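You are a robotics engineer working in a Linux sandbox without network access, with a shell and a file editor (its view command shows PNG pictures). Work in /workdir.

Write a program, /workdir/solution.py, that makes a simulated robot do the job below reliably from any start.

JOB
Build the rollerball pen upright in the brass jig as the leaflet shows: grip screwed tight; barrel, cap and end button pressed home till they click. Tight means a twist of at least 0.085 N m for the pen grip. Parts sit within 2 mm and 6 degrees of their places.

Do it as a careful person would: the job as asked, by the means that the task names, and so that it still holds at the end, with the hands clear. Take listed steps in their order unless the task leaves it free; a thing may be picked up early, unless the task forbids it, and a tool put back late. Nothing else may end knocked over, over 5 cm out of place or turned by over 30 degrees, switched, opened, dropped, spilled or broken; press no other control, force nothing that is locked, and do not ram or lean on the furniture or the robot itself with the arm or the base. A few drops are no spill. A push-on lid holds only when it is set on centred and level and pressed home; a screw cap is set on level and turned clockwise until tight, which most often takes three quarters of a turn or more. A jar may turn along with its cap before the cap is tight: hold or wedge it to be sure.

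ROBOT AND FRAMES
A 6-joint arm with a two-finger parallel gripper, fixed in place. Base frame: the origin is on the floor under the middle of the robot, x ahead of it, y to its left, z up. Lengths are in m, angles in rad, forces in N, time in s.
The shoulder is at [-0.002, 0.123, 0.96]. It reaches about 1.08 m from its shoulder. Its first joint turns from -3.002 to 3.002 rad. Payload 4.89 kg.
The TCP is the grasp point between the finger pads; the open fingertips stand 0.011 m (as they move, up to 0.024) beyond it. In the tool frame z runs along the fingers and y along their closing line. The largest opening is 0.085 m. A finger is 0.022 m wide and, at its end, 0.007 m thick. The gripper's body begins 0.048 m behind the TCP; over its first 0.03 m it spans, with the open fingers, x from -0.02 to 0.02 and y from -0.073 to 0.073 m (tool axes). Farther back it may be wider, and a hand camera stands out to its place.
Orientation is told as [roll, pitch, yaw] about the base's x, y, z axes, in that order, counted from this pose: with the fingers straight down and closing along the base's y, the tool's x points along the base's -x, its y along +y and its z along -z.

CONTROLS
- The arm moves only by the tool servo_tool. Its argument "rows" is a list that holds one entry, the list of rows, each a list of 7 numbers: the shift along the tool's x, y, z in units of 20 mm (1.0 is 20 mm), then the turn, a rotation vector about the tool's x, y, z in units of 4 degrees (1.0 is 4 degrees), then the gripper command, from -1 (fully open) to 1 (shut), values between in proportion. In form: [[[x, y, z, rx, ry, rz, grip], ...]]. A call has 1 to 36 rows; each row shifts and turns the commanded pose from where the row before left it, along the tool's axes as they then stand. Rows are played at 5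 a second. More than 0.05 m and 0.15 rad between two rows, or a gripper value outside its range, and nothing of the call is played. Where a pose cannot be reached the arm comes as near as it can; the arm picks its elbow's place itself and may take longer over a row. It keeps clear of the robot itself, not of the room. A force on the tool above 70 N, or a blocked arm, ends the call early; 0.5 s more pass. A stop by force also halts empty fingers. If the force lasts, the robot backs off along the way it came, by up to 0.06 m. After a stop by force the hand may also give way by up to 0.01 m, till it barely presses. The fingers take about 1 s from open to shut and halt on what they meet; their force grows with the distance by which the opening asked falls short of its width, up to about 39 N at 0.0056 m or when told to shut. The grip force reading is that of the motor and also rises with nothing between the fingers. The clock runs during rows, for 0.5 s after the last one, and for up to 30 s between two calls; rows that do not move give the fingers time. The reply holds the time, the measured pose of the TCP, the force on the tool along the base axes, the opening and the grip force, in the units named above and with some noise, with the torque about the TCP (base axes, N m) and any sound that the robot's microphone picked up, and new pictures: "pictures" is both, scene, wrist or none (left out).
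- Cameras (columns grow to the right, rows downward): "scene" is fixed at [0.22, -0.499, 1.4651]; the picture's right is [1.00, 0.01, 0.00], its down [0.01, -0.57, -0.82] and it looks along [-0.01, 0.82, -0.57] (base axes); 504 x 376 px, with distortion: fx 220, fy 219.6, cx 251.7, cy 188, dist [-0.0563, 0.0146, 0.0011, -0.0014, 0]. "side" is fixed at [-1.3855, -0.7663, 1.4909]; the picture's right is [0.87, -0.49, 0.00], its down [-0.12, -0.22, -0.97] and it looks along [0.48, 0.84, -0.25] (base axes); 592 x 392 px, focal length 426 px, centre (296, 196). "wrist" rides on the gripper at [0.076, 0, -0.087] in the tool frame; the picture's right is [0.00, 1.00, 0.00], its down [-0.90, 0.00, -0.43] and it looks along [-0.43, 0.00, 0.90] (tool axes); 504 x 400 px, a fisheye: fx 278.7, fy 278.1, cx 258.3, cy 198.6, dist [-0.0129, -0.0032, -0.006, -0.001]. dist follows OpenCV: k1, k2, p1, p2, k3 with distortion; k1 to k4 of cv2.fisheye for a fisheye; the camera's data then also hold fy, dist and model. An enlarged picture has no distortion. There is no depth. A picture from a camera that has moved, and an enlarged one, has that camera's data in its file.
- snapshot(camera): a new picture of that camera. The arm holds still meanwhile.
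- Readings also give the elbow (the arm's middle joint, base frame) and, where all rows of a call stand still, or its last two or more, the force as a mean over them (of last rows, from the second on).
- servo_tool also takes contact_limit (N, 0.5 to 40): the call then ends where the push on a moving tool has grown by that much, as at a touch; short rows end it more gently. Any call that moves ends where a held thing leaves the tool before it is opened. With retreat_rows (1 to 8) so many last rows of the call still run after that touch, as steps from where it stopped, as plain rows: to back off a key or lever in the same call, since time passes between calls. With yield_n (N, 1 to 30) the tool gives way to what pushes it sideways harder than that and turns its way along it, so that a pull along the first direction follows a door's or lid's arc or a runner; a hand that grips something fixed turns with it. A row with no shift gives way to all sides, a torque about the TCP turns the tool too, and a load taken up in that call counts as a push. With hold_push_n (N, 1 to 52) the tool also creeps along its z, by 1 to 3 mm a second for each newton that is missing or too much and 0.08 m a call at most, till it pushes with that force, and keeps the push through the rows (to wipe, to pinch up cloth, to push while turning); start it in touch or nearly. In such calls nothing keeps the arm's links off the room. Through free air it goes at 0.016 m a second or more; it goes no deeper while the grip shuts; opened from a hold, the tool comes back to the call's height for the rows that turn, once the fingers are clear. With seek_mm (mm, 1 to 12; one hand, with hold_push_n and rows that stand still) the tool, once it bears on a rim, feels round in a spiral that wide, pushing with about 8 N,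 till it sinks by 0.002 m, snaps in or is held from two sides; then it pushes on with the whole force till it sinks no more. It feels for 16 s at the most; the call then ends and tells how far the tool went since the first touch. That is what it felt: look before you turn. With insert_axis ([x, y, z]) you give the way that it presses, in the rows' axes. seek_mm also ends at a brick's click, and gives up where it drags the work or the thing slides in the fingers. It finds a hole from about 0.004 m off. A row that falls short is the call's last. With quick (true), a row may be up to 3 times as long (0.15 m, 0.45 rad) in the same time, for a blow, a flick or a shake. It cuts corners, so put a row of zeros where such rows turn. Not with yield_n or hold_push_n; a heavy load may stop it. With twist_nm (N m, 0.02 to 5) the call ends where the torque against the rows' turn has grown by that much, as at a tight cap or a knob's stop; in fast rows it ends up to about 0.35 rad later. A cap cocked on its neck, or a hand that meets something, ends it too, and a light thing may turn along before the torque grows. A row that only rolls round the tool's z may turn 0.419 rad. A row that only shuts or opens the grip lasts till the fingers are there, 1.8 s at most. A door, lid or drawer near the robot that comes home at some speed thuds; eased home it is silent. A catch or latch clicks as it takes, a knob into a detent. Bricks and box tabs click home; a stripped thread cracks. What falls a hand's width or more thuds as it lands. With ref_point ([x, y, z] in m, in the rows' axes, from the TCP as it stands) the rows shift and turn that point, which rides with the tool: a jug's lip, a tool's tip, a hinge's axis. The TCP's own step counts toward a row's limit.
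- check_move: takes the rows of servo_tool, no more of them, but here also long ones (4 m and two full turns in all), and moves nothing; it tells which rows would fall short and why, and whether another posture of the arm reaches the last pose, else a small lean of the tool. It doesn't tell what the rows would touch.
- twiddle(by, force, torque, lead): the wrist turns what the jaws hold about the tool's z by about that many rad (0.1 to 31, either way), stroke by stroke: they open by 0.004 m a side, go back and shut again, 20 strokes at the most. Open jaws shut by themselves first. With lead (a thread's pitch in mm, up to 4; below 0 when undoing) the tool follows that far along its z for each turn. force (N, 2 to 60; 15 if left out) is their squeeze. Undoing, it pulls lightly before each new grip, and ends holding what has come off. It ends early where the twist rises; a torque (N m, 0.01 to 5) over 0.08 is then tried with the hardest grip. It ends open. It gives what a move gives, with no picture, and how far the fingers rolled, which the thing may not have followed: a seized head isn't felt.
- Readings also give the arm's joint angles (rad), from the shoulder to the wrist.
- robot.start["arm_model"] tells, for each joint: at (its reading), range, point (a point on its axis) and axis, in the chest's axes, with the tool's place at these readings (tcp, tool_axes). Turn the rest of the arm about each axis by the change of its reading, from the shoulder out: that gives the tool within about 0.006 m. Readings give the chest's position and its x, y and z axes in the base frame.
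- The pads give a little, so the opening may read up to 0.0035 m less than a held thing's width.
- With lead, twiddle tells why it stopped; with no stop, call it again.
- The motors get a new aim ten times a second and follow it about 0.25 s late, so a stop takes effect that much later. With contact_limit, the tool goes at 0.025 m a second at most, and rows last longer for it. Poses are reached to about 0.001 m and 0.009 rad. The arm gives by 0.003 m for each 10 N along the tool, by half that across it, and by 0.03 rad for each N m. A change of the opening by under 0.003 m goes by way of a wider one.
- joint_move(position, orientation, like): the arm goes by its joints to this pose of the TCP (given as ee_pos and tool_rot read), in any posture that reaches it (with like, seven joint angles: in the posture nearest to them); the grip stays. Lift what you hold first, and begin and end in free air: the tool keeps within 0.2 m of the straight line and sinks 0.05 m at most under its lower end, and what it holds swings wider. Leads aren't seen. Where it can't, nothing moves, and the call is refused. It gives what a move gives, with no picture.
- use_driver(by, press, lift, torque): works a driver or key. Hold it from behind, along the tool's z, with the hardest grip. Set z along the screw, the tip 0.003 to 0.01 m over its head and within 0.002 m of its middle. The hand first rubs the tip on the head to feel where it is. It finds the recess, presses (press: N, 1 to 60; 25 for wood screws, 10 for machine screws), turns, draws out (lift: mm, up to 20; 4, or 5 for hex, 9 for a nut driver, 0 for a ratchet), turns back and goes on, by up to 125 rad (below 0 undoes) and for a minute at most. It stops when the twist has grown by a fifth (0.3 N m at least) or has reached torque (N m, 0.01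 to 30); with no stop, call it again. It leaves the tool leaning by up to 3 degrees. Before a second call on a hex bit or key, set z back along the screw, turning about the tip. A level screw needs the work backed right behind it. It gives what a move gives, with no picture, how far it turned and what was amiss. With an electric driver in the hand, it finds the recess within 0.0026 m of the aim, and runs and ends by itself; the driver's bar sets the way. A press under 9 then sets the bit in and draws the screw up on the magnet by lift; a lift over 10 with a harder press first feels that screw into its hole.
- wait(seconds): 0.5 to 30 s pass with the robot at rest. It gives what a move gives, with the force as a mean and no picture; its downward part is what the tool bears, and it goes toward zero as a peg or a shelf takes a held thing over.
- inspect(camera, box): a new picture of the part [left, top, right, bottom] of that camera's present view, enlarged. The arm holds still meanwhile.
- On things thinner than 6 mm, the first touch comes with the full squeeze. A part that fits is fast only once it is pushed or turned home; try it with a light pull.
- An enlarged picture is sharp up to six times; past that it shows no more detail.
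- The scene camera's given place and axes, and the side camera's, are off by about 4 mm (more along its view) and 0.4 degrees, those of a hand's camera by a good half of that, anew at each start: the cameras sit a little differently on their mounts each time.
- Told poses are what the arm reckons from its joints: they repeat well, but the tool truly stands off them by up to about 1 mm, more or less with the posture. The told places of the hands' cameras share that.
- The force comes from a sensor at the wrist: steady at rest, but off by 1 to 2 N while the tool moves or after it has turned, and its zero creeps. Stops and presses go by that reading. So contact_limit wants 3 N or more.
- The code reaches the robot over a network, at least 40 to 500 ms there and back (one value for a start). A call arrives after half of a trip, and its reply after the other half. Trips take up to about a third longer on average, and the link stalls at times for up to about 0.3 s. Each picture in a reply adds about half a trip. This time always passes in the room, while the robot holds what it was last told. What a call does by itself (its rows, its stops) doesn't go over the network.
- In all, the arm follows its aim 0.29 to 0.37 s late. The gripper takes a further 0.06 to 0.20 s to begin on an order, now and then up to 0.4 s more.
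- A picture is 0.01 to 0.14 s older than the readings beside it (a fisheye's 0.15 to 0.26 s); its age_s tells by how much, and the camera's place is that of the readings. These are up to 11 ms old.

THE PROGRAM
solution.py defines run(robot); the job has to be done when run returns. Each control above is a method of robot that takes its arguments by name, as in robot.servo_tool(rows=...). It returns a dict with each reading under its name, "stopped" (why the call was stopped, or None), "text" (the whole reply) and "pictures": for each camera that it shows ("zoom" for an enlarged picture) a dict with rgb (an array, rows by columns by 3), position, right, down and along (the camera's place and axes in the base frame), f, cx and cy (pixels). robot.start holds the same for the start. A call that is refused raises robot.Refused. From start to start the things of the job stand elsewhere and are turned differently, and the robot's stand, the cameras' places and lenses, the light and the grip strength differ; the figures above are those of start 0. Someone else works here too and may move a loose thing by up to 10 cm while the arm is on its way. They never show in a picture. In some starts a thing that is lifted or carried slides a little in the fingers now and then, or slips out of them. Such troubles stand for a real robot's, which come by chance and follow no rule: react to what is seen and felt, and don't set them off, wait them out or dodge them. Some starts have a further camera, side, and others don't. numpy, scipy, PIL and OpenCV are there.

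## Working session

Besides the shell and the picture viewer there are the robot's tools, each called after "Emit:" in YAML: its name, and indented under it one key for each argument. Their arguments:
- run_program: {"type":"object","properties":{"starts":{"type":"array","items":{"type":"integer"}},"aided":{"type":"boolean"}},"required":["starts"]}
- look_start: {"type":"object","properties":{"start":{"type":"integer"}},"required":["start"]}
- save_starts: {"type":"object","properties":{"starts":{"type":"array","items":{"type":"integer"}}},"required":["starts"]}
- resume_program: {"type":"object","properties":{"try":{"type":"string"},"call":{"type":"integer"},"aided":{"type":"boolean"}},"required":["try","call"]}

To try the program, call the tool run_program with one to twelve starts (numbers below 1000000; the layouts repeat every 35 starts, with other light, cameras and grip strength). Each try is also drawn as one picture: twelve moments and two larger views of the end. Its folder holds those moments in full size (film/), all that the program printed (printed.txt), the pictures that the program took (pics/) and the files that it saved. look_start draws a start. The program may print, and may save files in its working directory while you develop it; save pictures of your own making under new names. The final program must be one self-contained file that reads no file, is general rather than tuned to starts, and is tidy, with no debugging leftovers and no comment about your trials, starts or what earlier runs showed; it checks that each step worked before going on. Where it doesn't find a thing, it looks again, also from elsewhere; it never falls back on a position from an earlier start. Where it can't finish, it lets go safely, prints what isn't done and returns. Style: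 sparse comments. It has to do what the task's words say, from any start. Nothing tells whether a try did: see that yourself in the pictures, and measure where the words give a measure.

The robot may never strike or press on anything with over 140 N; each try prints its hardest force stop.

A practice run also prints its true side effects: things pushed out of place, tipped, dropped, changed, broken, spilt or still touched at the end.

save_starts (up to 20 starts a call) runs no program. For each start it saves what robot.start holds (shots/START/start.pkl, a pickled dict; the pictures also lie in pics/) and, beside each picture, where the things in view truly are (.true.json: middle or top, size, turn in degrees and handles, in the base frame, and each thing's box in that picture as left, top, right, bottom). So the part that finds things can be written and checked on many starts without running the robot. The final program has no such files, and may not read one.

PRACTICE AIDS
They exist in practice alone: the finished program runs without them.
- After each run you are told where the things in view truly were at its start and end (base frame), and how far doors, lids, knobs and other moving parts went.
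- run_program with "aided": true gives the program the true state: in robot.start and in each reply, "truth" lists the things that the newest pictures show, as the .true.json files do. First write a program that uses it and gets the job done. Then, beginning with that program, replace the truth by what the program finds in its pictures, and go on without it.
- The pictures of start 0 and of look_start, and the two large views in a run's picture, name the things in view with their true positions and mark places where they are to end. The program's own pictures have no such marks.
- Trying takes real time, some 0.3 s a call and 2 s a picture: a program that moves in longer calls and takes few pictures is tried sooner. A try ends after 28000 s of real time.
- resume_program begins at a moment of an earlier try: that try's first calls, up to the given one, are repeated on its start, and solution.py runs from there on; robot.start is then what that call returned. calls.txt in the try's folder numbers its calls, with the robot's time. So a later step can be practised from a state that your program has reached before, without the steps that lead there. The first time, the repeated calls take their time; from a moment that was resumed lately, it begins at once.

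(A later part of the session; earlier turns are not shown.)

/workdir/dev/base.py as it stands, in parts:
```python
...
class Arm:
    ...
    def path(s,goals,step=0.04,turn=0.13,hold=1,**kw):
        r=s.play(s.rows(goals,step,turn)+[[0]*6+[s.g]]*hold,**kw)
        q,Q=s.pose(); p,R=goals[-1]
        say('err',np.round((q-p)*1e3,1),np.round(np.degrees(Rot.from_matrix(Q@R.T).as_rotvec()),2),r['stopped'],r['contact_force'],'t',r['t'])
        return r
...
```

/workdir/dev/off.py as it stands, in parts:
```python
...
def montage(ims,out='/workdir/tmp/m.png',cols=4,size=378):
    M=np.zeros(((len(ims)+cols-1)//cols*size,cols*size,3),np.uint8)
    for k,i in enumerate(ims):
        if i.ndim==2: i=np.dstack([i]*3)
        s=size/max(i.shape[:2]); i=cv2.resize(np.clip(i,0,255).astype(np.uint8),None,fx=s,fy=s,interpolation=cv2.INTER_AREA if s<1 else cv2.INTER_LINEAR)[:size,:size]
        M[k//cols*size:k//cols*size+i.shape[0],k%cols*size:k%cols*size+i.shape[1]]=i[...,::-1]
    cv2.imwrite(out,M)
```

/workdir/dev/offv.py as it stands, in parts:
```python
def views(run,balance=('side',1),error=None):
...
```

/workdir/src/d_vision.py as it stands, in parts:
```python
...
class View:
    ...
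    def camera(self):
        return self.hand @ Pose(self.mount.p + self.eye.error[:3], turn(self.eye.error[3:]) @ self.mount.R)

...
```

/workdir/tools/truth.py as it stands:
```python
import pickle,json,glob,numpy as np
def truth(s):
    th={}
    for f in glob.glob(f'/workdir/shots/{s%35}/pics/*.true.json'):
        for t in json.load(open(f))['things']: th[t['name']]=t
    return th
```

```bash
cd /workdir; cat src/a_geometry.py src/b_shapes.py src/c_models.py
```

```text
"""Builds the rollerball pen in the brass jig, guided by the wrist camera and the force sensor."""
import functools
import itertools

import cv2
import numpy as np
from scipy import ndimage
from scipy.spatial import ConvexHull
from scipy.spatial.transform import Rotation

MM = 0.001
X, Y, UP = np.eye(3)
DOWNWARD = np.diag([-1.0, 1.0, -1.0])


# ---------------------------------------------------------------- geometry

def unit(v):
    return v / np.maximum(np.linalg.norm(v, axis=-1, keepdims=True), 1e-12)


def wrap(angle, period=2 * np.pi):
    return (angle + period / 2) % period - period / 2


def turn(vector):
    return cv2.Rodrigues(np.asarray(vector, float))[0]


def turn_vector(matrix):
    return Rotation.from_matrix(matrix).as_rotvec()


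def bearing(v):
    return np.arctan2(v[1], v[0])


def level(angle):
    return np.array([np.cos(angle), np.sin(angle), 0.0])


def swing(a, b):
    """Rotation vector of the least turn that takes direction a to b."""
    axis = np.cross(a, b)
    return unit(axis) * np.arctan2(np.linalg.norm(axis), a @ b)


class Pose:
    def __init__(self, p=(0, 0, 0), R=np.eye(3)):
        self.p, self.R = np.array(p, float), np.array(R, float)

    def __matmul__(self, other):
        return Pose(self.p + self.R @ other.p, self.R @ other.R)

    def __call__(self, points):
        return np.asarray(points) @ self.R.T + self.p

    def inverse(self):
        return Pose(-self.p @ self.R, self.R.T)

    def local(self, points):
        return (np.asarray(points) - self.p) @ self.R

    def shifted(self, by):
        return Pose(self.p + by, self.R)

    @property
    def axis(self):
        return self.R[:, 2]

    @property
    def yaw(self):
        return bearing(self.R[:, 0])


def upright(p, yaw=0.0):
    return Pose(p, turn(UP * yaw))


def hand_turn(heading, lean=0.0):
    """Fingers down and leaning towards the heading; the camera trails behind."""
    return turn(UP * heading) @ turn(-Y * lean) @ DOWNWARD


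# ---------------------------------------------------------------- shapes (given in mm)

WOOD, BRASS, RED, BLACK, WALNUT, WHITE, STEEL, BLUE = range(8)


def hexagon(across_flats):
    return across_flats / np.sqrt(3) * np.array([level(a)[:2] for a in np.radians(30 + 60 * np.arange(6))])


def rectangle(x0, x1, y0, y1):
    return np.array([[x0, y0], [x1, y0], [x1, y1], [x0, y1]], float)


def ring_of(count):
    a = 2 * np.pi * np.arange(count) / count
    return np.c_[np.cos(a), np.sin(a), np.zeros(count)]


def midpoints(count):
    return (np.arange(max(1, int(count))) + 0.5) / max(1, int(count))


def table(count, *columns):
    return np.column_stack([np.broadcast_to(c, (count, np.shape(c)[-1] if np.ndim(c) else 1)) for c in columns])


class Shape:
    """A rigid thing: the edges and skin that a camera sees, and the room that it takes."""

    def __init__(self, pitch=1.0):
        self.pitch = pitch
        self.edges = np.zeros((0, 10))   # point, tangent, outward, colour
        self.flanks = np.zeros((0, 7))   # centre of a circle, radius, radial and axial normal, colour
        self.skin = np.zeros((0, 8))     # point, normal, area, colour
        self.bulk = np.zeros((0, 7))     # middle, half sizes, rounding
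        self.pieces = []                 # corners, bounding planes and colour of each convex piece

    def edge(self, a, b, outward, colour):
        k = midpoints(np.linalg.norm(b - a) / self.pitch + 1)[:, None]
        self.edges = np.r_[self.edges, table(len(k), (a + k * (b - a)) * MM, unit(b - a), outward, colour)]

    def cover(self, points, normals, area, colour):
        share = area * MM ** 2 / len(points)
        self.skin = np.r_[self.skin, table(len(points), points * MM, normals, share, colour)]

    def patch(self, a, b, c, colour):
        """Skin on the parallelogram with the corner a and its neighbours b and c."""
        s, t = (midpoints(np.linalg.norm(q - a) / self.pitch / 3 + 1) for q in (b, c))
        normal = np.cross(b - a, c - a)
        self.cover(np.array([a + i * (b - a) + j * (c - a) for i in s for j in t]),
                   unit(normal), np.linalg.norm(normal), colour)

    def piece(self, corners, colour):
        planes = np.unique(ConvexHull(corners * MM).equations.round(7), axis=0)
        self.pieces.append((corners * MM, planes, colour))

    def prism(self, corners, z0, z1, colour, hole=None):
        low, high = (np.c_[corners, np.full(len(corners), z)] for z in (z0, z1))
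        self.piece(np.r_[low, high], colour)
        middle, half = (low + high).mean(0) / 2, np.ptp(np.r_[low, high], axis=0) / 2
        size = [*half, 0] if len(corners) == 4 else [0, 0, half[2], half[1]]
        self.bulk = np.r_[self.bulk, [np.r_[middle, size] * MM]]
        outward = unit(np.cross(np.roll(low, -1, 0) - low, UP))
        for i, j in zip(range(len(low)), np.roll(range(len(low)), -1)):
            self.patch(low[i], low[j], high[i], colour)
            self.edge(low[i], low[j], outward[i] - UP, colour)
            self.edge(high[i], high[j], outward[i] + UP, colour)
            self.edge(low[j], high[j], outward[i] + outward[j], colour)
            if hole:
                a, b = (high[k] * [hole, hole, 1] for k in (i, j))
                self.edge(a, b, UP - outward[i], colour)
                self.patch(a, high[i], b, colour)
        if len(corners) == 4:
            self.patch(high[0], high[1], high[3], colour)
            self.patch(low[0], low[3], low[1], colour)
        return self

    def lathe(self, colour, *profile, at=(0, 0)):
        """A turned piece; the profile's points (radius, height) run outwards, up and inwards."""
        at, profile = np.r_[at, 0], np.array(profile, float)
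        normals = unit(np.diff(profile, axis=0))[:, ::-1] * [1, -1]
        for (r0, z0), (r1, z1), (nr, nz) in zip(profile, profile[1:], normals):
            length = np.hypot(r1 - r0, z1 - z0)
            steps = midpoints(length / self.pitch / 3 + 1)
            for k in steps:
                r = r0 + k * (r1 - r0)
                c = ring_of(max(8, int(2 * r / self.pitch)))
                self.cover(at + r * c + UP * (z0 + k * (z1 - z0)), nr * c + nz * UP,
                           2 * np.pi * r * length / len(steps), colour)
            if z1 > z0:
                k = midpoints(length / self.pitch + 1)[:, None]
                circles = np.c_[at + UP * (z0 + k * (z1 - z0)), r0 + k * (r1 - r0)] * MM
                self.flanks = np.r_[self.flanks, table(len(k), circles, [nr, nz], colour)]
                self.bulk = np.r_[self.bulk, [np.r_[at + UP * (z0 + z1) / 2, 0, 0, (z1 - z0) / 2, max(r0, r1)] * MM]]
                self.piece(at + np.r_[r0 * ring_of(16) + UP * z0, r1 * ring_of(16) + UP * z1], colour)
        before = np.r_[[normals[0][::-1] * [1, -1]], normals]
        after = np.r_[normals, [normals[-1][::-1] * [-1, 1]]]
        for (r, z), a, b in zip(profile, before, after):
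            if r > 1 and a @ b < 0.8:
                c = ring_of(int(2 * np.pi * r / self.pitch) + 6)
                rim = table(len(c), (at + r * c + UP * z) * MM, np.cross(UP, c), (a + b)[0] * c + (a + b)[1] * UP, colour)
                self.edges = np.r_[self.edges, rim]
        return self

    def hides(self, eye, points):
        """Which of the points lie behind this shape, seen from the eye (all in its own frame)."""
        hidden = np.zeros(len(points), bool)
        for _, planes, _ in self.pieces:
            room = -planes[:, 3] - 0.1 * MM - planes[:, :3] @ eye
            rate = (points - eye) @ planes[:, :3].T
            t = room / np.where(np.abs(rate) < 1e-12, 1e-12, rate)
            hidden |= np.where(rate < 0, t, 0).max(1) < np.where(rate < 0, 1, t).min(1).clip(max=1)
        return hidden

    def outline(self, eye):
        """The visible edge points, the outward direction across each edge, and the colour within."""
        points, colours = self.edges[:, :3], self.edges[:, 9]
        across = unit(np.cross(self.edges[:, 3:6], points - eye))
        across *= np.where(np.sum(across * self.edges[:, 6:9], 1) < 0, -1, 1)[:, None]
        centres, (r, nr, nz, colour) = self.flanks[:, :3], self.flanks[:, 3:].T
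        to_eye = eye - centres
        cos = (nr * r - nz * to_eye[:, 2]) / (nr * np.hypot(to_eye[:, 0], to_eye[:, 1]) + 1e-12)
        seen = np.abs(cos) < 0.98
        for side in (-1, 1):
            a = np.arctan2(to_eye[:, 1], to_eye[:, 0]) + side * np.arccos(cos.clip(-1, 1))
            radial = np.c_[np.cos(a), np.sin(a), 0 * a]
            points = np.r_[points, (centres + r[:, None] * radial)[seen]]
            across = np.r_[across, (nr[:, None] * radial + nz[:, None] * UP)[seen]]
            colours = np.r_[colours, colour[seen]]
        seen = ~self.hides(eye, points)
        return points[seen], across[seen], colours[seen].astype(int)


def make_jig(pitch):
    shape = Shape(pitch).prism(rectangle(-50, 50, -30, 30), 0, 12, WALNUT)
    shape.skin = shape.skin[np.hypot(shape.skin[:, 0], shape.skin[:, 1]) > 17 * MM]
    return shape.prism(hexagon(30), 12, 44, BRASS, hole=14.35 / 30)


def make_block(pitch):
    shape = Shape(pitch).prism(rectangle(-90, 90, -30, 30), 0, 20, WOOD)
    return shape.lathe(WOOD, (7, 20), (7, 38), (5, 38), (5, 42.5), (0, 42.5))


def make_board(pitch):
    shape = Shape(pitch).prism(rectangle(-90, 90, -60, 60), 0, 18, WOOD)
    for at, r, top in (((50, -32), 2.5, 23), ((-50, -32), 4.8, 24), ((50, 32), 6.1, 35)):
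        shape.lathe(WOOD, (r, 18), (r, top), (0, top), at=at)
    return shape.lathe(WOOD, (7.7, 18), (7.7, 60), (2.3, 60), (2.3, 69), (0, 69), at=(-50, 32))


def make_barrel(pitch):
    shape = Shape(pitch).prism(hexagon(14), 0, 88, RED)
    return shape.lathe(BRASS, (5.1, 88), (5.1, 97.7), (3.55, 98))


def make_refill(pitch):
    shape = Shape(pitch).lathe(BLUE, (0, 0), (3, 0), (3, 6))
    return shape.lathe(STEEL, (3, 6), (3, 108), (1.2, 111), (1.2, 120.2), (0.4, 123))


def make_ring(pitch):
    return Shape(pitch).lathe(BRASS, (5.5, 0), (8.7, 0), (8.7, 3.8), (5.5, 4))


def make_grip(pitch):
    shape = Shape(pitch).lathe(BLACK, (5.3, 0), (6.85, 0), (6.5, 10), (6.62, 21))
    return shape.lathe(BRASS, (6.62, 21), (3, 30), (1.7, 30))


def make_cap(pitch):
    shape = Shape(pitch).lathe(RED, (7.2, 0), (8.7, 0), (8.7, 1.3)).lathe(BRASS, (8.8, 1.3), (8.8, 5))
    return shape.lathe(RED, (8.7, 5), (8.7, 45.7), (2.45, 46)).lathe(BRASS, (2.45, 46), (2.45, 56.7), (0, 57))


def make_clip(pitch):
    shape = Shape(pitch).lathe(BRASS, (2.8, 0), (8.7, 0.1), (8.7, 3.9), (2.8, 4))
    return shape.prism(rectangle(9.8, 10.9, -2.45, 2.45), -34, 3.5, BRASS)


def make_button(pitch):
    return Shape(pitch).lathe(BLACK, (2.6, 0), (7.95, 0), (7.95, 10.6), (7.1, 12.4), (4.5, 13.6), (0, 14))


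def tip_length(opening):
    """How far the fingertips stand beyond the TCP."""
    return np.sqrt((57.1 * MM) ** 2 - (opening / 2 - 4.9 * MM) ** 2) - 32 * MM


def finger_boxes(opening):
    """Pad, back and knuckle of one finger: half width, y range, z range (mm)."""
    y, z = opening / 2 / MM, tip_length(opening) / MM
    return [(11, y, y + 7.5, z - 38, z), (7.5, y + 7, y + 14, z - 38, z - 6), (14.5, y + 2, y + 31, z - 52, z - 37)]


@functools.cache
def fingers(opening_mm):
    shape = Shape()
    for x, y0, y1, z0, z1 in finger_boxes(opening_mm * MM):
        for side in (-1, 1):
            shape.piece(np.array(list(itertools.product((-x, x), (side * y0, side * y1), (z0, z1)))), WHITE)
    return shape


def hand_shape(opening):
    return fingers(round(opening / MM * 2) / 2)
```

```bash
cd /workdir; cat src/d_vision.py; cat dev/off.py dev/offv.py
```

```text
# ---------------------------------------------------------------- seeing

WOOD_RGB = np.array([205.0, 175.0, 115.0])
ROUNDS = (1.0, 0.7, 0.5, 0.35, 0.25, 0.15)


class Eye:
    """The wrist camera: its told mount, the error of that mount, and its colour cast."""

    def __init__(self, picture, hand):
        self.centre, self.focal = np.array([picture["cx"], picture["cy"]]), picture["f"]
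        self.size = np.array(picture["rgb"].shape[1::-1])
        self.mount = hand.inverse() @ camera_pose(picture)
        self.error = np.zeros(6)
        self.gain = np.ones(3)

    def box(self, hand, point, radius):
        """The part of the fisheye picture that shows a ball about the point."""
        q = (hand @ self.mount).local(point)
        middle = self.centre + self.focal * np.arctan2(np.hypot(q[0], q[1]), q[2]) * unit(q[:2])
        half = np.clip(self.focal * radius / np.linalg.norm(q), self.size[0] / 12, self.size[1] / 2)
        middle = middle.clip(half, self.size - half)
        return [*(middle - half), *(middle + half)]

    def balance(self, view):
        """Takes the colour cast from a view that shows mostly the table."""
        pixels = view.rgb.reshape(-1, 3)
        warm = pixels[(pixels[:, 0] > 1.15 * pixels[:, 2]) & (pixels[:, 0] < 245)]
        low, high = np.percentile(warm.sum(1), [40, 80])
        self.gain = WOOD_RGB / np.median(warm[(warm.sum(1) >= low) & (warm.sum(1) <= high)], 0)


def camera_pose(picture):
    u, _, v = np.linalg.svd(np.c_[picture["right"], picture["down"], picture["along"]])
    return Pose(picture["position"], u @ v)


class View:
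    """An enlarged picture, with the evidence (-1 to 1) that each pixel gives for each colour."""

    def __init__(self, picture, hand, opening, eye):
        self.hand, self.opening, self.eye = hand, opening, eye
        self.mount = hand.inverse() @ camera_pose(picture)
        self.focal, self.centre = picture["f"], np.array([picture["cx"], picture["cy"]])
        self.rgb = cv2.GaussianBlur(picture["rgb"].astype(np.float32), (0, 0), 0.8)
        self.size = np.array(self.rgb.shape[1::-1])
        self.classify()

    def classify(self):
        rgb = self.rgb * self.eye.gain.astype(np.float32)
        self.logs = np.log(rgb * (210 / max(np.percentile(rgb[::4, ::4, 0], 85), 60.0)) + 10).astype(np.float32)
        r, g, b = cv2.split(self.logs)
        light, red, yellow = r - np.log(220), r - g, g - b
        margins = np.empty((8, *r.shape), np.float32)
        margins[BRASS] = (yellow - 0.8 * red - 0.40) / 0.08
        margins[RED] = (red - yellow - 0.16) / 0.08
        brown = (red - 0.55 * yellow - 0.06) / 0.04
        margins[WALNUT] = np.minimum(brown, -margins[RED])
        dark = np.maximum((-1.1 - light) / 0.15, np.minimum((-0.35 - light) / 0.1, (0.3 - red - yellow) / 0.1))
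        margins[BLACK] = np.minimum(np.minimum(dark, 0.3 - brown), (0.52 - yellow) / 0.08)
        margins[WHITE] = np.minimum((light + 0.7) / 0.1, (0.34 - red - yellow) / 0.1)
        margins[BLUE] = (-0.25 - red - yellow) / 0.15
        margins[WOOD] = -np.max(margins[[BRASS, RED, WALNUT, BLACK, WHITE]], 0)
        shade = cv2.morphologyEx(light, cv2.MORPH_BLACKHAT, np.ones((81, 81), np.uint8))
        margins[STEEL] = np.minimum((shade - 0.12) / 0.1, -np.max(margins[[BRASS, RED]], 0))
        self.evidence = margins.clip(-1, 1)

    @property
    def camera(self):
        return self.hand @ Pose(self.mount.p + self.eye.error[:3], turn(self.eye.error[3:]) @ self.mount.R)

    def project(self, points):
        q = self.camera.local(points)
        return q[..., :2] / q[..., 2:].clip(min=0.01) * self.focal + self.centre

    def ray(self, pixel):
        return unit(self.camera.R @ np.r_[(pixel - self.centre) / self.focal, 1])

    def holds(self, pixels, border=0):
        return np.all((pixels >= border) & (pixels <= self.size - 1 - border), -1)

    def scale(self, point):
        """Pixels to a metre at the point."""
        return self.focal / np.linalg.norm(point - self.camera.p)

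    def sample(self, maps, colours, pixels):
        u, v = np.moveaxis(pixels.round().clip(0, self.size - 1).astype(int), -1, 0)
        return maps[colours, v, u] * self.holds(pixels)

    def hidden(self, points, others):
        mask = np.zeros(len(points), bool)
        for shape, pose in [(hand_shape(self.opening), self.hand), *others]:
            mask |= shape.hides(pose.local(self.camera.p), pose.local(points))
        return mask

    def unexplained(self, others):
        """The evidence, without what the fingers and the other known things account for."""
        maps = self.evidence.copy()
        for shape, pose in [(hand_shape(self.opening), self.hand), *others]:
            for corners, _, colour in shape.pieces:
                if self.camera.local(pose(corners))[:, 2].min() > 0.02:
                    hull = cv2.convexHull(self.project(pose(corners)).round().astype(np.int32))
                    mask = np.zeros(maps.shape[1:], np.uint8)
                    cv2.fillConvexPoly(mask, hull, 1)
                    cv2.polylines(mask, [hull], True, 1, 5)
                    for layer in maps if colour == WHITE else maps[colour:colour + 1]:
                        layer[mask > 0] = layer[mask > 0].clip(max=0)
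        return maps

    def flat(self, image, grid, height):
        """The image as it would lie on a level grid (a pose and a size in cells) at that height."""
        frame, cell, size = grid
        camera = self.camera
        plane = camera.R.T @ np.c_[frame.R[:, :2] * cell, np.r_[frame.p[:2], height] - camera.p]
        lens = np.array([[self.focal, 0, self.centre[0]], [0, self.focal, self.centre[1]], [0, 0, 1]])
        return cv2.warpPerspective(image, lens @ plane, size, flags=cv2.INTER_LINEAR | cv2.WARP_INVERSE_MAP)

    def edge_offsets(self, pixels, normals, colours, width):
        """For each outline point: how far along its normal the likeliest edge lies, and its weight."""
        steps = np.arange(-int(2.5 * width) - 4, int(2.5 * width) + 5)
        lines = (pixels[:, None] + steps[:, None] * normals[:, None]).astype(np.float32)
        along = (normals[:, None, ::-1] * [1.5, -1.5]).astype(np.float32)
        profile = sum(cv2.remap(self.logs, lines + k * along, None, cv2.INTER_LINEAR,
                                borderMode=cv2.BORDER_REPLICATE) for k in (-1, 0, 1)) / 3
        change = profile[:, 2:] - profile[:, :-2]
        grey = change.mean(2)
        strength = (grey ** 2 + 6 * np.sum((change - grey[..., None]) ** 2, 2))[:, 1:-1]
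        slope = np.linalg.norm(np.exp(profile[:, 2:]) - np.exp(profile[:, :-2]), axis=2)
        a, b, c = slope[:, :-2], slope[:, 1:-1], slope[:, 2:]
        offsets = steps[2:-2] + (0.5 * (a - c) / np.minimum(a - 2 * b + c, -1e-6)).clip(-0.5, 0.5)
        inside = self.sample(self.evidence, colours[:, None], lines[:, :-4])
        faint = np.where(np.isin(colours, (WOOD, STEEL)), 0.05, 0.12)[:, None]
        weights = (b > a) * (b >= c) * strength / (strength + faint ** 2) * (0.6 + 0.4 * inside)
        weights = weights * np.exp(-0.5 * (offsets / width) ** 2)
        best = np.arange(len(pixels)), weights.argmax(1)
        return offsets[best], weights[best]


def agreement(shape, places, turns, views, maps):
    """For many poses: the area on which the views show the shape's colours, less the area on which they don't."""
    points = shape.skin[:, :3] @ turns.transpose(0, 2, 1) + places[:, None]
    score, area = np.zeros(len(places)), np.zeros(len(places))
    for view, evidence in zip(views, maps):
        if view.holds(view.project(places), -0.1 * view.scale(places[0])).any():
            sight = np.einsum("hi,hij->hj", unit(view.camera.p - places), turns)
            pixels = view.project(points)
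            facing = (sight @ shape.skin[:, 3:6].T).clip(min=0) * shape.skin[:, 6] * view.holds(pixels)
            score += np.sum(facing * view.sample(evidence, shape.skin[:, 7].astype(int), pixels), 1)
            area += facing.sum(1)
    return score, area


def climb(shape, pose, views, maps, spread, axes=np.eye(3), count=120):
    """Improves the colour agreement by random steps within the spread (3 shifts, 3 turns, along the axes)."""
    chance = np.random.default_rng(0)
    middle = shape.skin[:, :3].mean(0)
    for size in ROUNDS:
        steps = chance.normal(size=(count, 6)) * spread * size * (chance.random((count, 6)) < 0.6)
        steps[0] = 0
        turns = Rotation.from_rotvec(steps[:, 3:] @ axes.T).as_matrix() @ pose.R
        places = pose(middle) + steps[:, :3] @ axes.T - turns @ middle
        score = agreement(shape, places, turns, views, maps)[0]
        pose = Pose(places[score.argmax()], turns[score.argmax()])
    return pose, score.max()


def refine(shape, pose, views, spread, others=(), reach=1.5 * MM, axes=np.eye(3), prior=None, pivot=(0, 0, 0),
           calibrate=False):
    """Fits the shape's outline to the edges in the views; gives the pose and the share of the outline found."""
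    prior, eye = prior or pose, views[0].eye
    spread = np.r_[spread, [2 * MM] * 3, [0.004] * 3] * np.r_[np.ones(6), np.full(6, calibrate)] + 1e-7
    support = 0.0
    for index, size in enumerate((1, 1, 0.7, 0.5, 0.35, 0.25, 0.15, 0, 0)):
        if index % 3 == 0:
            outlines = []
            for view in views:
                outline = shape.outline(pose.local(view.camera.p))
                seen = view.holds(view.project(pose(outline[0])), 3)
                seen[seen] = ~view.hidden(pose(outline[0][seen]), others)
                if seen.sum() > 5:
                    outlines.append((view, *(a[seen] for a in outline)))
            if not outlines:
                return pose, 0.0
        off = np.r_[(pose(pivot) - prior(pivot)) @ axes, turn_vector(pose.R @ prior.R.T) @ axes, eye.error]
        matrix, vector, found = np.diag(spread ** -2), -off / spread ** 2, []
        for view, points, across, colours in outlines:
            points, camera = pose(points), view.camera
            pixels = view.project(points)
            normals = unit(view.project(points + 1e-4 * across @ pose.R.T) - pixels)
            scale = view.scale(points.mean(0))
            width = max(1.3, scale * max(0.25 * MM, reach * size))
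            offsets, weights = view.edge_offsets(pixels, normals, colours, width)
            q = camera.local(points)
            pull = np.c_[normals, -np.sum(normals * q[:, :2], 1) / q[:, 2]] * view.focal / q[:, 2:] @ camera.R.T
            rows = np.c_[pull @ axes, np.cross(points - pose(pivot), pull) @ axes,
                         -pull @ view.hand.R, -np.cross(points - camera.p, pull) @ view.hand.R]
            trust = weights * min(1, 150 / len(points)) / width ** 2
            matrix, vector = matrix + rows.T @ (rows * trust[:, None]), vector + rows.T @ (trust * offsets)
            found.append(weights)
        step = np.linalg.solve(matrix, vector)
        R = turn(axes @ step[3:6]) @ pose.R
        pose = Pose(pose(pivot) + axes @ step[:3] - R @ pivot, R)
        eye.error = eye.error + step[6:] * calibrate
        support = np.concatenate(found).mean()
    return pose, support
# offline helpers
import sys,os,glob,pickle,time; sys.path.insert(0,'/workdir/tools')
for f in sorted(glob.glob('/workdir/src/*.py')): exec(compile(open(f).read(),f,'exec'))
from truth import truth
np.set_printoptions(precision=2,suppress=True,linewidth=160)
def data(run): return pickle.load(open(f'/workdir/runs/{run}/log.pkl','rb'))
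STARTS=[35,36,37,39,42,47,55,57,59,61,63,65]
def alltruth(s,D):
    T=truth(s); T.update(D['truth']); return T
def montage(ims,out='/workdir/tmp/m.png',cols=4,size=378):
    M=np.zeros(((len(ims)+cols-1)//cols*size,cols*size,3),np.uint8)
    for k,i in enumerate(ims):
        if i.ndim==2: i=np.dstack([i]*3)
        s=size/max(i.shape[:2]); i=cv2.resize(np.clip(i,0,255).astype(np.uint8),None,fx=s,fy=s,interpolation=cv2.INTER_AREA if s<1 else cv2.INTER_LINEAR)[:size,:size]
        M[k//cols*size:k//cols*size+i.shape[0],k%cols*size:k%cols*size+i.shape[1]]=i[...,::-1]
    cv2.imwrite(out,M)
def views(run,balance=('side',1),error=None):
    D=data(run); e=D['log'][0]; w=D['wrist']
    eye=Eye(w,Pose()); eye.mount=Pose(D['cp'],D['cR'])
    if error is not None: eye.error=np.array(error)*1e-3
    V=[]
    for e in D['log']:
        if e['pic'].get('model')=='fisheye': continue
        v=View(e['pic'],Pose(e['p'],e['R']),e['w'],eye); v.tag=e['tag']; V.append(v)
    if balance:
        eye.balance([v for v in V if v.tag==balance[0]][balance[1]])
        for v in V: v.classify()
    return V
def draw(v,items,col=(0,255,255),crop=None):
    im=v.rgb.clip(0,255).astype(np.uint8).copy(); k=1.0; o=np.zeros(2)
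    if crop is not None:
        c=v.project(crop[0]); h=crop[1]*v.scale(crop[0]); k=200/h; o=c-h
        im=cv2.warpAffine(im,np.array([[k,0,-o[0]*k],[0,k,-o[1]*k]]),(400,400))
    for sh,pose in items:
        P=sh.outline(pose.local(v.camera.p))[0]
        for u in (v.project(pose(P))-o)*k:
            if abs(u).max()<2000: cv2.circle(im,(int(u[0]*16),int(u[1]*16)),10,col,-1,cv2.LINE_AA,4)
    return im
```

```bash
cd /workdir; cat dev/base.py; cat tmp/j1.py tmp/j2.py
```

```text
import numpy as np, pickle, time
from scipy.spatial.transform import Rotation as Rot
R0=np.diag([-1.,1,-1]); UP=np.array([0,0,1.])
def rv(v): return Rot.from_rotvec(v).as_matrix()
def Rz(a): return rv([0,0,a])
def wrap(a): return (a+np.pi)%(2*np.pi)-np.pi
def unit(v): v=np.asarray(v,float); return v/np.linalg.norm(v)
def down(yaw,tilt=0.0):
    return Rz(yaw)@rv([0,-tilt,0])@R0
def ik(p,R):
    z=R[:,2]; W=p-0.242*z-[0.06,0,0.96]; r=np.hypot(W[0],W[1])
    if r<0.15: return None
    q0=np.arctan2(W[1],W[0])-np.arcsin(0.134/r)
    u=np.array([np.cos(q0),np.sin(q0),0]); v=np.array([-u[1],u[0],0])
    e=unit(np.cross(z,v)); w=W-0.1*e; a,b=w@u,w[2]
    c=(a*a+b*b-0.425**2-0.392**2)/(2*0.425*0.392)
    if abs(c)>1: return None
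    q3=np.arccos(c); q1=np.arctan2(a,b)-np.arctan2(0.392*np.sin(q3),0.425+0.392*c)
    q4=q1+q3-np.arctan2(-e[2],e@u); q5=np.arccos(z@v)
    q6=np.arctan2(-R[:,0]@np.cross(z,e),-R[:,0]@e)
    return np.array([q0,q1,q3,q4,q5,q6])
def split(p,R):
    z=R[:,2]; ax=np.cross(-UP,z); s=np.linalg.norm(ax)
    sw=ax/max(s,1e-9)*np.arctan2(s,-z[2]); x=rv(sw).T@R[:,0]
    q=ik(p,R); yaw=np.arctan2(-x[1],-x[0])
    ref=q[0]-q[5] if q is not None else np.arctan2(p[1],p[0])
    return np.r_[p,sw,ref+wrap(yaw-ref)]
def join(s): return s[:3],rv(s[3:6])@Rz(s[6])@R0
def project(pic,P):
    d=np.atleast_2d(P)-pic['position']
    x,y,z=d@pic['right'],d@pic['down'],d@pic['along']
    if pic.get('model')=='fisheye':
        r=np.hypot(x,y); t=np.arctan2(r,z); k=pic['dist']
        s=t*(1+k[0]*t**2+k[1]*t**4+k[2]*t**6+k[3]*t**8)/np.maximum(r,1e-12)
        u,v=x*s,y*s
    else:
        u,v=x/z,y/z
        if pic.get('model')=='radial':
            k1,k2,p1,p2,k3=pic['dist']; q=u*u+v*v; g=1+k1*q+k2*q*q+k3*q**3
            u,v=u*g+2*p1*u*v+p2*(q+2*u*u), v*g+p1*(q+2*v*v)+2*p2*u*v
    return np.c_[pic['f']*u+pic['cx'],pic.get('fy',pic['f'])*v+pic['cy']]
class Arm:
    def __init__(s,robot):
        s.r=robot; s.last=robot.start; s.g=-1.0; s.log=[]; s.truth={}
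        s.note(robot.start); s.cmd=s.pose()
        s.wrist=robot.start['pictures'].get('wrist') or robot.snapshot(camera='wrist')['pictures']['wrist']
        p,R=s.pose(); w=s.wrist
        s.cp=R.T@(w['position']-p); s.cR=R.T@np.c_[w['right'],w['down'],w['along']]
    def note(s,r):
        for t in r.get('truth') or []: s.truth[t['name']]=t
    def pose(s):
        return np.array(s.last['ee_pos']),Rot.from_euler('xyz',s.last['tool_rot']).as_matrix()@R0
    def rows(s,goals,step=0.04,turn=0.13):
        p,R=s.cmd; out=[]
        for g in goals:
            a,b=split(p,R),split(np.asarray(g[0],float),g[1]); d=b-a
            n=max(1,int(np.ceil(max(np.linalg.norm(d[:3])/step,np.hypot(np.linalg.norm(d[3:6]),d[6])/turn))))
            for k in range(1,n+1):
                q,Q=join(a+d*k/n)
                out.append([*(R.T@(q-p)/0.02),*(Rot.from_matrix(R.T@Q).as_rotvec()/np.radians(4)),s.g]); p,R=q,Q
        return out
    def play(s,rows,**kw):
        for i in range(0,len(rows),36):
            s.last=s.r.servo_tool(rows=[[[float(x) for x in r] for r in rows[i:i+36]]],**kw)
            s.note(s.last); p,R=s.cmd
            for r in rows[i:i+36]: p,R=p+R@np.array(r[:3])*0.02,R@rv(np.array(r[3:6])*np.radians(4))
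            s.cmd=(p,R)
            if s.last['stopped']: s.cmd=s.pose(); break
        return s.last
    def path(s,goals,step=0.04,turn=0.13,hold=1,**kw):
        r=s.play(s.rows(goals,step,turn)+[[0]*6+[s.g]]*hold,**kw)
        q,Q=s.pose(); p,R=goals[-1]
        say('err',np.round((q-p)*1e3,1),np.round(np.degrees(Rot.from_matrix(Q@R.T).as_rotvec()),2),r['stopped'],r['contact_force'],'t',r['t'])
        return r
    def move(s,p,R,**kw): return s.path([(np.asarray(p,float),R)],**kw)
    def grip(s,w,hold=0):
        s.g=float(np.clip(1-2*w/0.085,-1,1)); return s.play([[0]*6+[s.g]]*(1+hold))
    def keep(s,r,cam,tag):
        z=r['pictures'][cam]; p,R=s.pose(); s.note(r)
        s.log.append(dict(tag=tag,pic=z,p=p,R=R,truth=r.get('truth'),q=s.last['joint angles'],w=s.last['grip_width'],rp=r.get('ee_pos'),rr=r.get('tool_rot')))
        return z
    def snap(s,tag='',cam='wrist'): return s.keep(s.r.snapshot(camera=cam),cam,tag)
    def box(s,b,tag='',cam='wrist'): return s.keep(s.r.inspect(camera=cam,box=[float(x) for x in b]),'zoom',tag)
    def zoom(s,P,half,tag=''):
        p,R=s.pose(); w=dict(s.wrist); C=R@s.cR
        w.update(position=p+R@s.cp,right=C[:,0],down=C[:,1],along=C[:,2])
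        u,v=project(w,P)[0]; h=max(42,half/np.linalg.norm(P-w['position'])*w['f'])
        return s.box([max(0,u-h),max(0,v-h),min(504,u+h),min(400,v+h)],tag)
    def save(s): pickle.dump(dict(log=s.log,truth=s.truth,wrist=s.wrist,cp=s.cp,cR=s.cR),open('log.pkl','wb'))
def say(*a): print(*a,file=open('say.txt','a'))
def view(A,P,yaw,tilt,dist,off=0.2):
    """pose that puts P at dist from the camera, off rad above its axis"""
    R=down(yaw,tilt); a=np.arcsin(0.43)-off
    return np.asarray(P)-R@(np.array([0.076,0,-0.087])+dist*np.array([-np.sin(a),0,np.cos(a)])),R
def sidezoom(A,P,half,tag,cam='scene'):
    w=A.r.start['pictures'][cam]; u,v=project(w,P)[0]; h=max(32,half/np.linalg.norm(P-w['position'])*w['f'])
    H,W=w['rgb'].shape[:2]
    return A.box([max(0,u-h),max(0,v-h),min(W,u+h),min(H,v+h)],tag,cam)
def err(A,p,R):
    q,Q=A.pose(); return q-p,Rot.from_matrix(Q@R.T).as_rotvec()
def short(r): return short0(r).replace('the force on the tool changed by as much as was asked; the commanded pose now lies on the row\'s line, as far along as the tool got','CONTACT')
def short0(r): return ' | '.join(l for l in r['text'].split('\n') if not l.startswith(('t:','chest','elbow','joint','tool_rot','torque','grip_force')))
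def settle(A,p,R,n=4,tol=0.00025):
    """p: wanted TCP position with the rotation as it stands"""
    for i in range(n):
        d=p-A.pose()[0]
        if np.linalg.norm(d[:2])<tol: break
        c,C=A.cmd; say('  d',np.round(d*1e3,1))
        A.path([(c+d*[1,1,0]+[0,0,0.002]+0.0015*unit(d*[1,1,0]),C),(c+d*[1,1,0],C)],hold=0)
    say('settled',i,np.round((A.pose()[0]-p)*1e3,1))
def align(A,inhand,target):
    """bring the tool-frame point onto the target"""
    p,R=A.pose(); settle(A,target-R@inhand,R)
def press(A,dz,lim,step=0.001):
    r=A.play(zrows(A,-dz,step),contact_limit=lim); say('press',dz,lim,short(r)); return r
def zrows(A,dz,step,g=None):
    p,R=A.cmd; n=max(1,int(np.ceil(abs(dz)/step-1e-6)))
    return [[*(R.T@UP*dz/n/0.02),0,0,0,A.g]]*n

def pick(A,foot,h,yaw,lean,w,deep=0.012,lift=0.06,shut=0.0,tag=''):
    R=down(yaw,lean); g=foot+[0,0,h]-R[:,2]*deep; q,Q=A.cmd
    A.g=1-2*w/0.085
    A.path([(np.r_[q[:2],1.13],Q),(np.r_[g[:2],1.13],R),(g+[0,0,0.03],R)]); A.move(g,R,step=0.015); settle(A,g,R)
    p,R=A.pose(); ih=R.T@(foot-p); ih[1]=0
    say(short(A.grip(shut,1))); A.play(zrows(A,lift,0.01)); p,R=A.pose(); A.zoom(p+R@ih+[0,0,h/2],0.02+h/4,'held '+tag)
    return ih
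def hover(A,ih,T,yaw,lean,gap=0.004,tag=''):
    R=down(yaw,lean); h=T+[0,0,gap]-R@ih; q,Q=A.cmd; z=max(1.13,h[2]+0.04)
    A.path([(np.r_[q[:2],z],Q),(np.r_[h[:2],z],R),(h+[0,0,0.015],R)]); A.move(h,R,step=0.01); align(A,ih,T+[0,0,gap])
    A.zoom(T+[0,0,0.004],0.02,'hover '+tag)
def let(A,w,up=0.05):
    say(short(A.grip(w))); A.play(zrows(A,up,0.015))
mm=1e-3; rad=np.radians
J=np.array([624.93,287.26,900.4])*mm
exec(open('dev/off.py').read()); exec(open('dev/offv.py').read())
JIG=make_jig(1.5); ROUGH=make_jig(3)
for a,b,c in (((-65,-45),(65,-45),(-65,-33)),((-65,33),(65,33),(-65,45)),((-65,-30),(-53,-30),(-65,30)),((53,-30),(65,-30),(53,30))): ROUGH.patch(*(np.r_[q,0.] for q in(a,b,c)),WOOD)
def jig_hints(v):
    brass,wal=(cv2.GaussianBlur(v.evidence[c].clip(min=0),(0,0),s*v.focal/.7) for c,s in((BRASS,.008),(WALNUT,.025)))
    m=np.minimum(brass,2*wal); pk=np.argwhere((m==cv2.dilate(m,np.ones((31,31))))&(m>.1))
    return sorted([(m[y,x],x,y) for y,x in pk],reverse=True)
def jig_along(V,origin,ray):
    places=np.array([origin+ray*(z-origin[2])/ray[2]-UP*.03 for z in np.arange(.7,1.15,.025)]); turns=np.array([turn(UP*a) for a in np.arange(18)*np.pi/18])
    P=np.repeat(places,18,0); T=np.tile(turns,(len(places),1,1)); maps=[v.evidence for v in V]
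    sc,ar=agreement(ROUGH,P,T,V,maps); k=(sc/(ar+1e-3)).argmax()
    pose,_=climb(ROUGH,Pose(P[k],T[k]),V,maps,np.array([.005,.005,.005,0,0,.1]))
    pose,sup=refine(JIG,pose,V,[.05,.05,.05,0,0,.2],reach=.004)
    sc,ar=agreement(ROUGH,pose.p[None],pose.R[None],V,maps)
    return pose,sup,(sc/(ar+1e-9))[0]
ims=[]; out={}
for s in STARTS:
    V=views(f'022_start{s}',None); t=time.time(); res=[]
    for v in V[:2]:
        for m,x,y in jig_hints(v)[:4]:
            p,sup,ag=jig_along([v],v.camera.p,v.ray(np.array([x,y]))); res.append((round(float(m),2),round(sup,2),round(ag,2),p,v))
    res.sort(key=lambda r:-r[1]-r[2]); b=res[0]
    print(s,[tuple(map(float,r[:3])) for r in res[:4]],b[3].p*1e3,'t%.1f'%(time.time()-t))
    V=views(f'022_start{s}'); o=b[4].camera.p
    p,sup,ag=jig_along(V[2:],o,unit(b[3].p+UP*.03-o)); print('    ',p.p*1e3,np.degrees(p.yaw).round(1),sup.round(2),ag.round(2),'r',np.hypot(p.p[0]-.06,p.p[1]).round(3)); out[s]=(p.p,p.R)
    ims.append(draw(V[7],[(JIG,p)],crop=(p.p,.08)))
montage(ims,cols=6,size=260); pickle.dump(out,open('tmp/jigs.pkl','wb'))
exec(open('dev/off.py').read()); exec(open('dev/offv.py').read())
def jig_hints(v):
    r,g,b=cv2.split(v.logs); px=v.focal/.75
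    def spot(a,s): return cv2.GaussianBlur(a,(0,0),s*px)-cv2.GaussianBlur(a,(0,0),4*s*px)
    brass=spot(g-b-.8*(r-g),.008); wal=spot(r-g-.3*(g-b),.02); dark=-spot(g,.02)
    m=np.cbrt(brass.clip(min=0)*wal.clip(min=0)*dark.clip(min=0)); pk=np.argwhere((m==cv2.dilate(m,np.ones((31,31))))&(m>.03))
    return [(m[y,x],v,np.array([x,y])) for y,x in pk]
J={0:(241,797),1:(732.6,248.5),2:(769,288),4:(627.6,287.7),7:(741.6,-153.7),12:(662,320.5),20:(731,179.3),22:(804,323),24:(769,287),26:(628,286.5),28:(770,-210),30:(731.5,250)}
for s in STARTS:
    V=views(f'022_start{s}',None); H=sorted(jig_hints(V[0])+jig_hints(V[1]),key=lambda h:-h[0])
    o=[]
    for m,v,u in H[:7]:
        d=v.ray(u); p=v.camera.p+d*(.93-v.camera.p[2])/d[2]; o.append('%.2f%s'%(m,'*' if np.linalg.norm(p[:2]*1e3-J[s%35])<45 else ''))
    print(s,len(H),*o)
```

```bash
cd /workdir; cat > tmp/s1.py <<'E'
exec(open('dev/off.py').read()); exec(open('dev/offv.py').read())
V=views('022_start65'); print([v.tag for v in V]); print([ (v.camera.p.round(2)) for v in V])
montage([v.rgb for v in V],cols=3,size=480)
E
python tmp/s1.py; cat tools/truth.py; cat dev/e14.py; cat tmp/l1.py; python - <<'E'
import sys; sys.path.insert(0,'/workdir/tools')
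from truth import truth
for k,v in truth(30).items(): print(k,{a:b for a,b in v.items() if a!='name'})
E
```

```text
['pan', 'pan', 'jig', 'over', 'over', 'over', 'side', 'side', 'side']
[array([0.3 , 0.24, 1.51]), array([0.3 , 0.24, 1.51]), array([0.3 , 0.24, 1.51]), array([0.36, 0.14, 1.4 ]), array([0.36, 0.14, 1.4 ]), array([0.36, 0.14, 1.4 ]), array([0.41, 0.54, 1.34]), array([0.41, 0.54, 1.34]), array([0.41, 0.54, 1.34])]
import pickle,json,glob,numpy as np
def truth(s):
    th={}
    for f in glob.glob(f'/workdir/shots/{s%35}/pics/*.true.json'):
        for t in json.load(open(f))['things']: th[t['name']]=t
    return th
def run(robot):
    A=Arm(robot); p,R=A.pose(); B=np.array([.06,0,0]); az=np.arctan2(p[1],p[0]-.06)
    P=B+[.44*np.cos(az),.44*np.sin(az),1.45]
    A.path([(np.r_[p[:2],1.33],R),(P,down(az,.35))],hold=2); A.box([30,0,265,235],'pan'); A.box([240,0,475,235],'pan')
    T=A.truth; a=np.array(T.get('trim ring',T.get('pen barrel'))['centre']); b=np.array(T.get('peg board',T.get('pocket clip'))['centre']); c=(a+b)/2; c[2]=.92; d=unit((a-b)*[1,1,0])
    A.zoom(c,0.12,'jig'); 
    az=np.arctan2(c[1],c[0]-.06); r=np.hypot(c[0]-.06,c[1])
    u=np.array([np.cos(az),np.sin(az),0]); v=np.cross(UP,u)
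    P=B+u*max(.42,r-.25)+[0,0,1.33]; A.path([(P,down(az,.2))],hold=2)
    for k in(-.2,0,.2): A.zoom(c+d*k,0.15,'over')
    P=c+v*.24-u*.1; P[2]=1.28; A.path([(P,down(az-1.3,.3))],hold=2)
    for k in(-.2,0,.2): A.zoom(c+d*k,0.15,'side')
    A.save()
exec(open('dev/off.py').read()); exec(open('dev/offv.py').read())
def make_leaflet(pitch,y0=-96,z0=0,y1=55,z1=265):
    s=Shape(pitch); a,b,c,d=(np.array(q,float) for q in((-210,y0,z0),(210,y0,z0),(-210,y1,z1),(210,y1,z1)))
    s.edge(a,b,a-c,WHITE); s.edge(a,c,-X,WHITE); s.edge(b,d,X,WHITE); s.edge(c,d,c-a,WHITE); return s
ims=[]
for s,ks in ((36,(0,7)),(39,(0,7))):
    D=data(f'022_start{s}'); T=alltruth(s,D)['leaflet']; print(T); V=views(f'022_start{s}')
    for k in ks: ims.append(draw(V[k],[(make_leaflet(4),upright([*T['centre'][:2],.9],np.radians(T['yaw'])))]))
ims.append(cv2.resize(cv2.imread('shots/1/pics/000_scene.png')[150:300,150:300,::-1],(504,504),interpolation=cv2.INTER_CUBIC))
ims.append(cv2.resize(cv2.imread('shots/8/pics/000_scene.png')[80:260,180:360,::-1],(504,504),interpolation=cv2.INTER_CUBIC))
montage(ims,cols=3,size=480)
ink refill {'centre': [0.711, 0.398, 0.967], 'size': [0.006, 0.006, 0.123], 'yaw': -169.0, 'tilt': 0, 'foot_top_z': [0.906, 1.029], 'box': [93, 287, 105, 309]}
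trim ring {'centre': [0.77, 0.409, 0.94], 'size': [0.018, 0.018, 0.004], 'yaw': -169.0, 'tilt': 0, 'foot_top_z': [0.938, 0.942]}
pocket clip {'centre': [0.553, 0.202, 0.925], 'size': [0.02, 0.018, 0.038], 'yaw': 20.0, 'tilt': 87, 'foot_top_z': [0.912, 0.938], 'box': [171, 276, 177, 285]}
pen barrel {'centre': [0.829, 0.42, 0.955], 'size': [0.014, 0.016, 0.098], 'yaw': -169.0, 'tilt': 0, 'foot_top_z': [0.906, 1.004], 'box': [66, 286, 79, 304]}
pen grip {'centre': [0.672, 0.208, 0.907], 'size': [0.014, 0.014, 0.03], 'yaw': 110.0, 'tilt': 92, 'foot_top_z': [0.897, 0.916]}
pen cap {'centre': [0.488, 0.141, 0.946], 'size': [0.018, 0.018, 0.057], 'yaw': 25.0, 'tilt': 0, 'foot_top_z': [0.918, 0.975], 'box': [194, 264, 200, 276]}
end button {'centre': [0.586, 0.164, 0.925], 'size': [0.016, 0.016, 0.014], 'yaw': 103.0, 'tilt': 0, 'foot_top_z': [0.918, 0.932]}
peg board {'centre': [0.573, 0.164, 0.934], 'size': [0.18, 0.12, 0.069], 'yaw': -165.0, 'tilt': 0, 'foot_top_z': [0.9, 0.969], 'box': [150, 257, 203, 289]}
```

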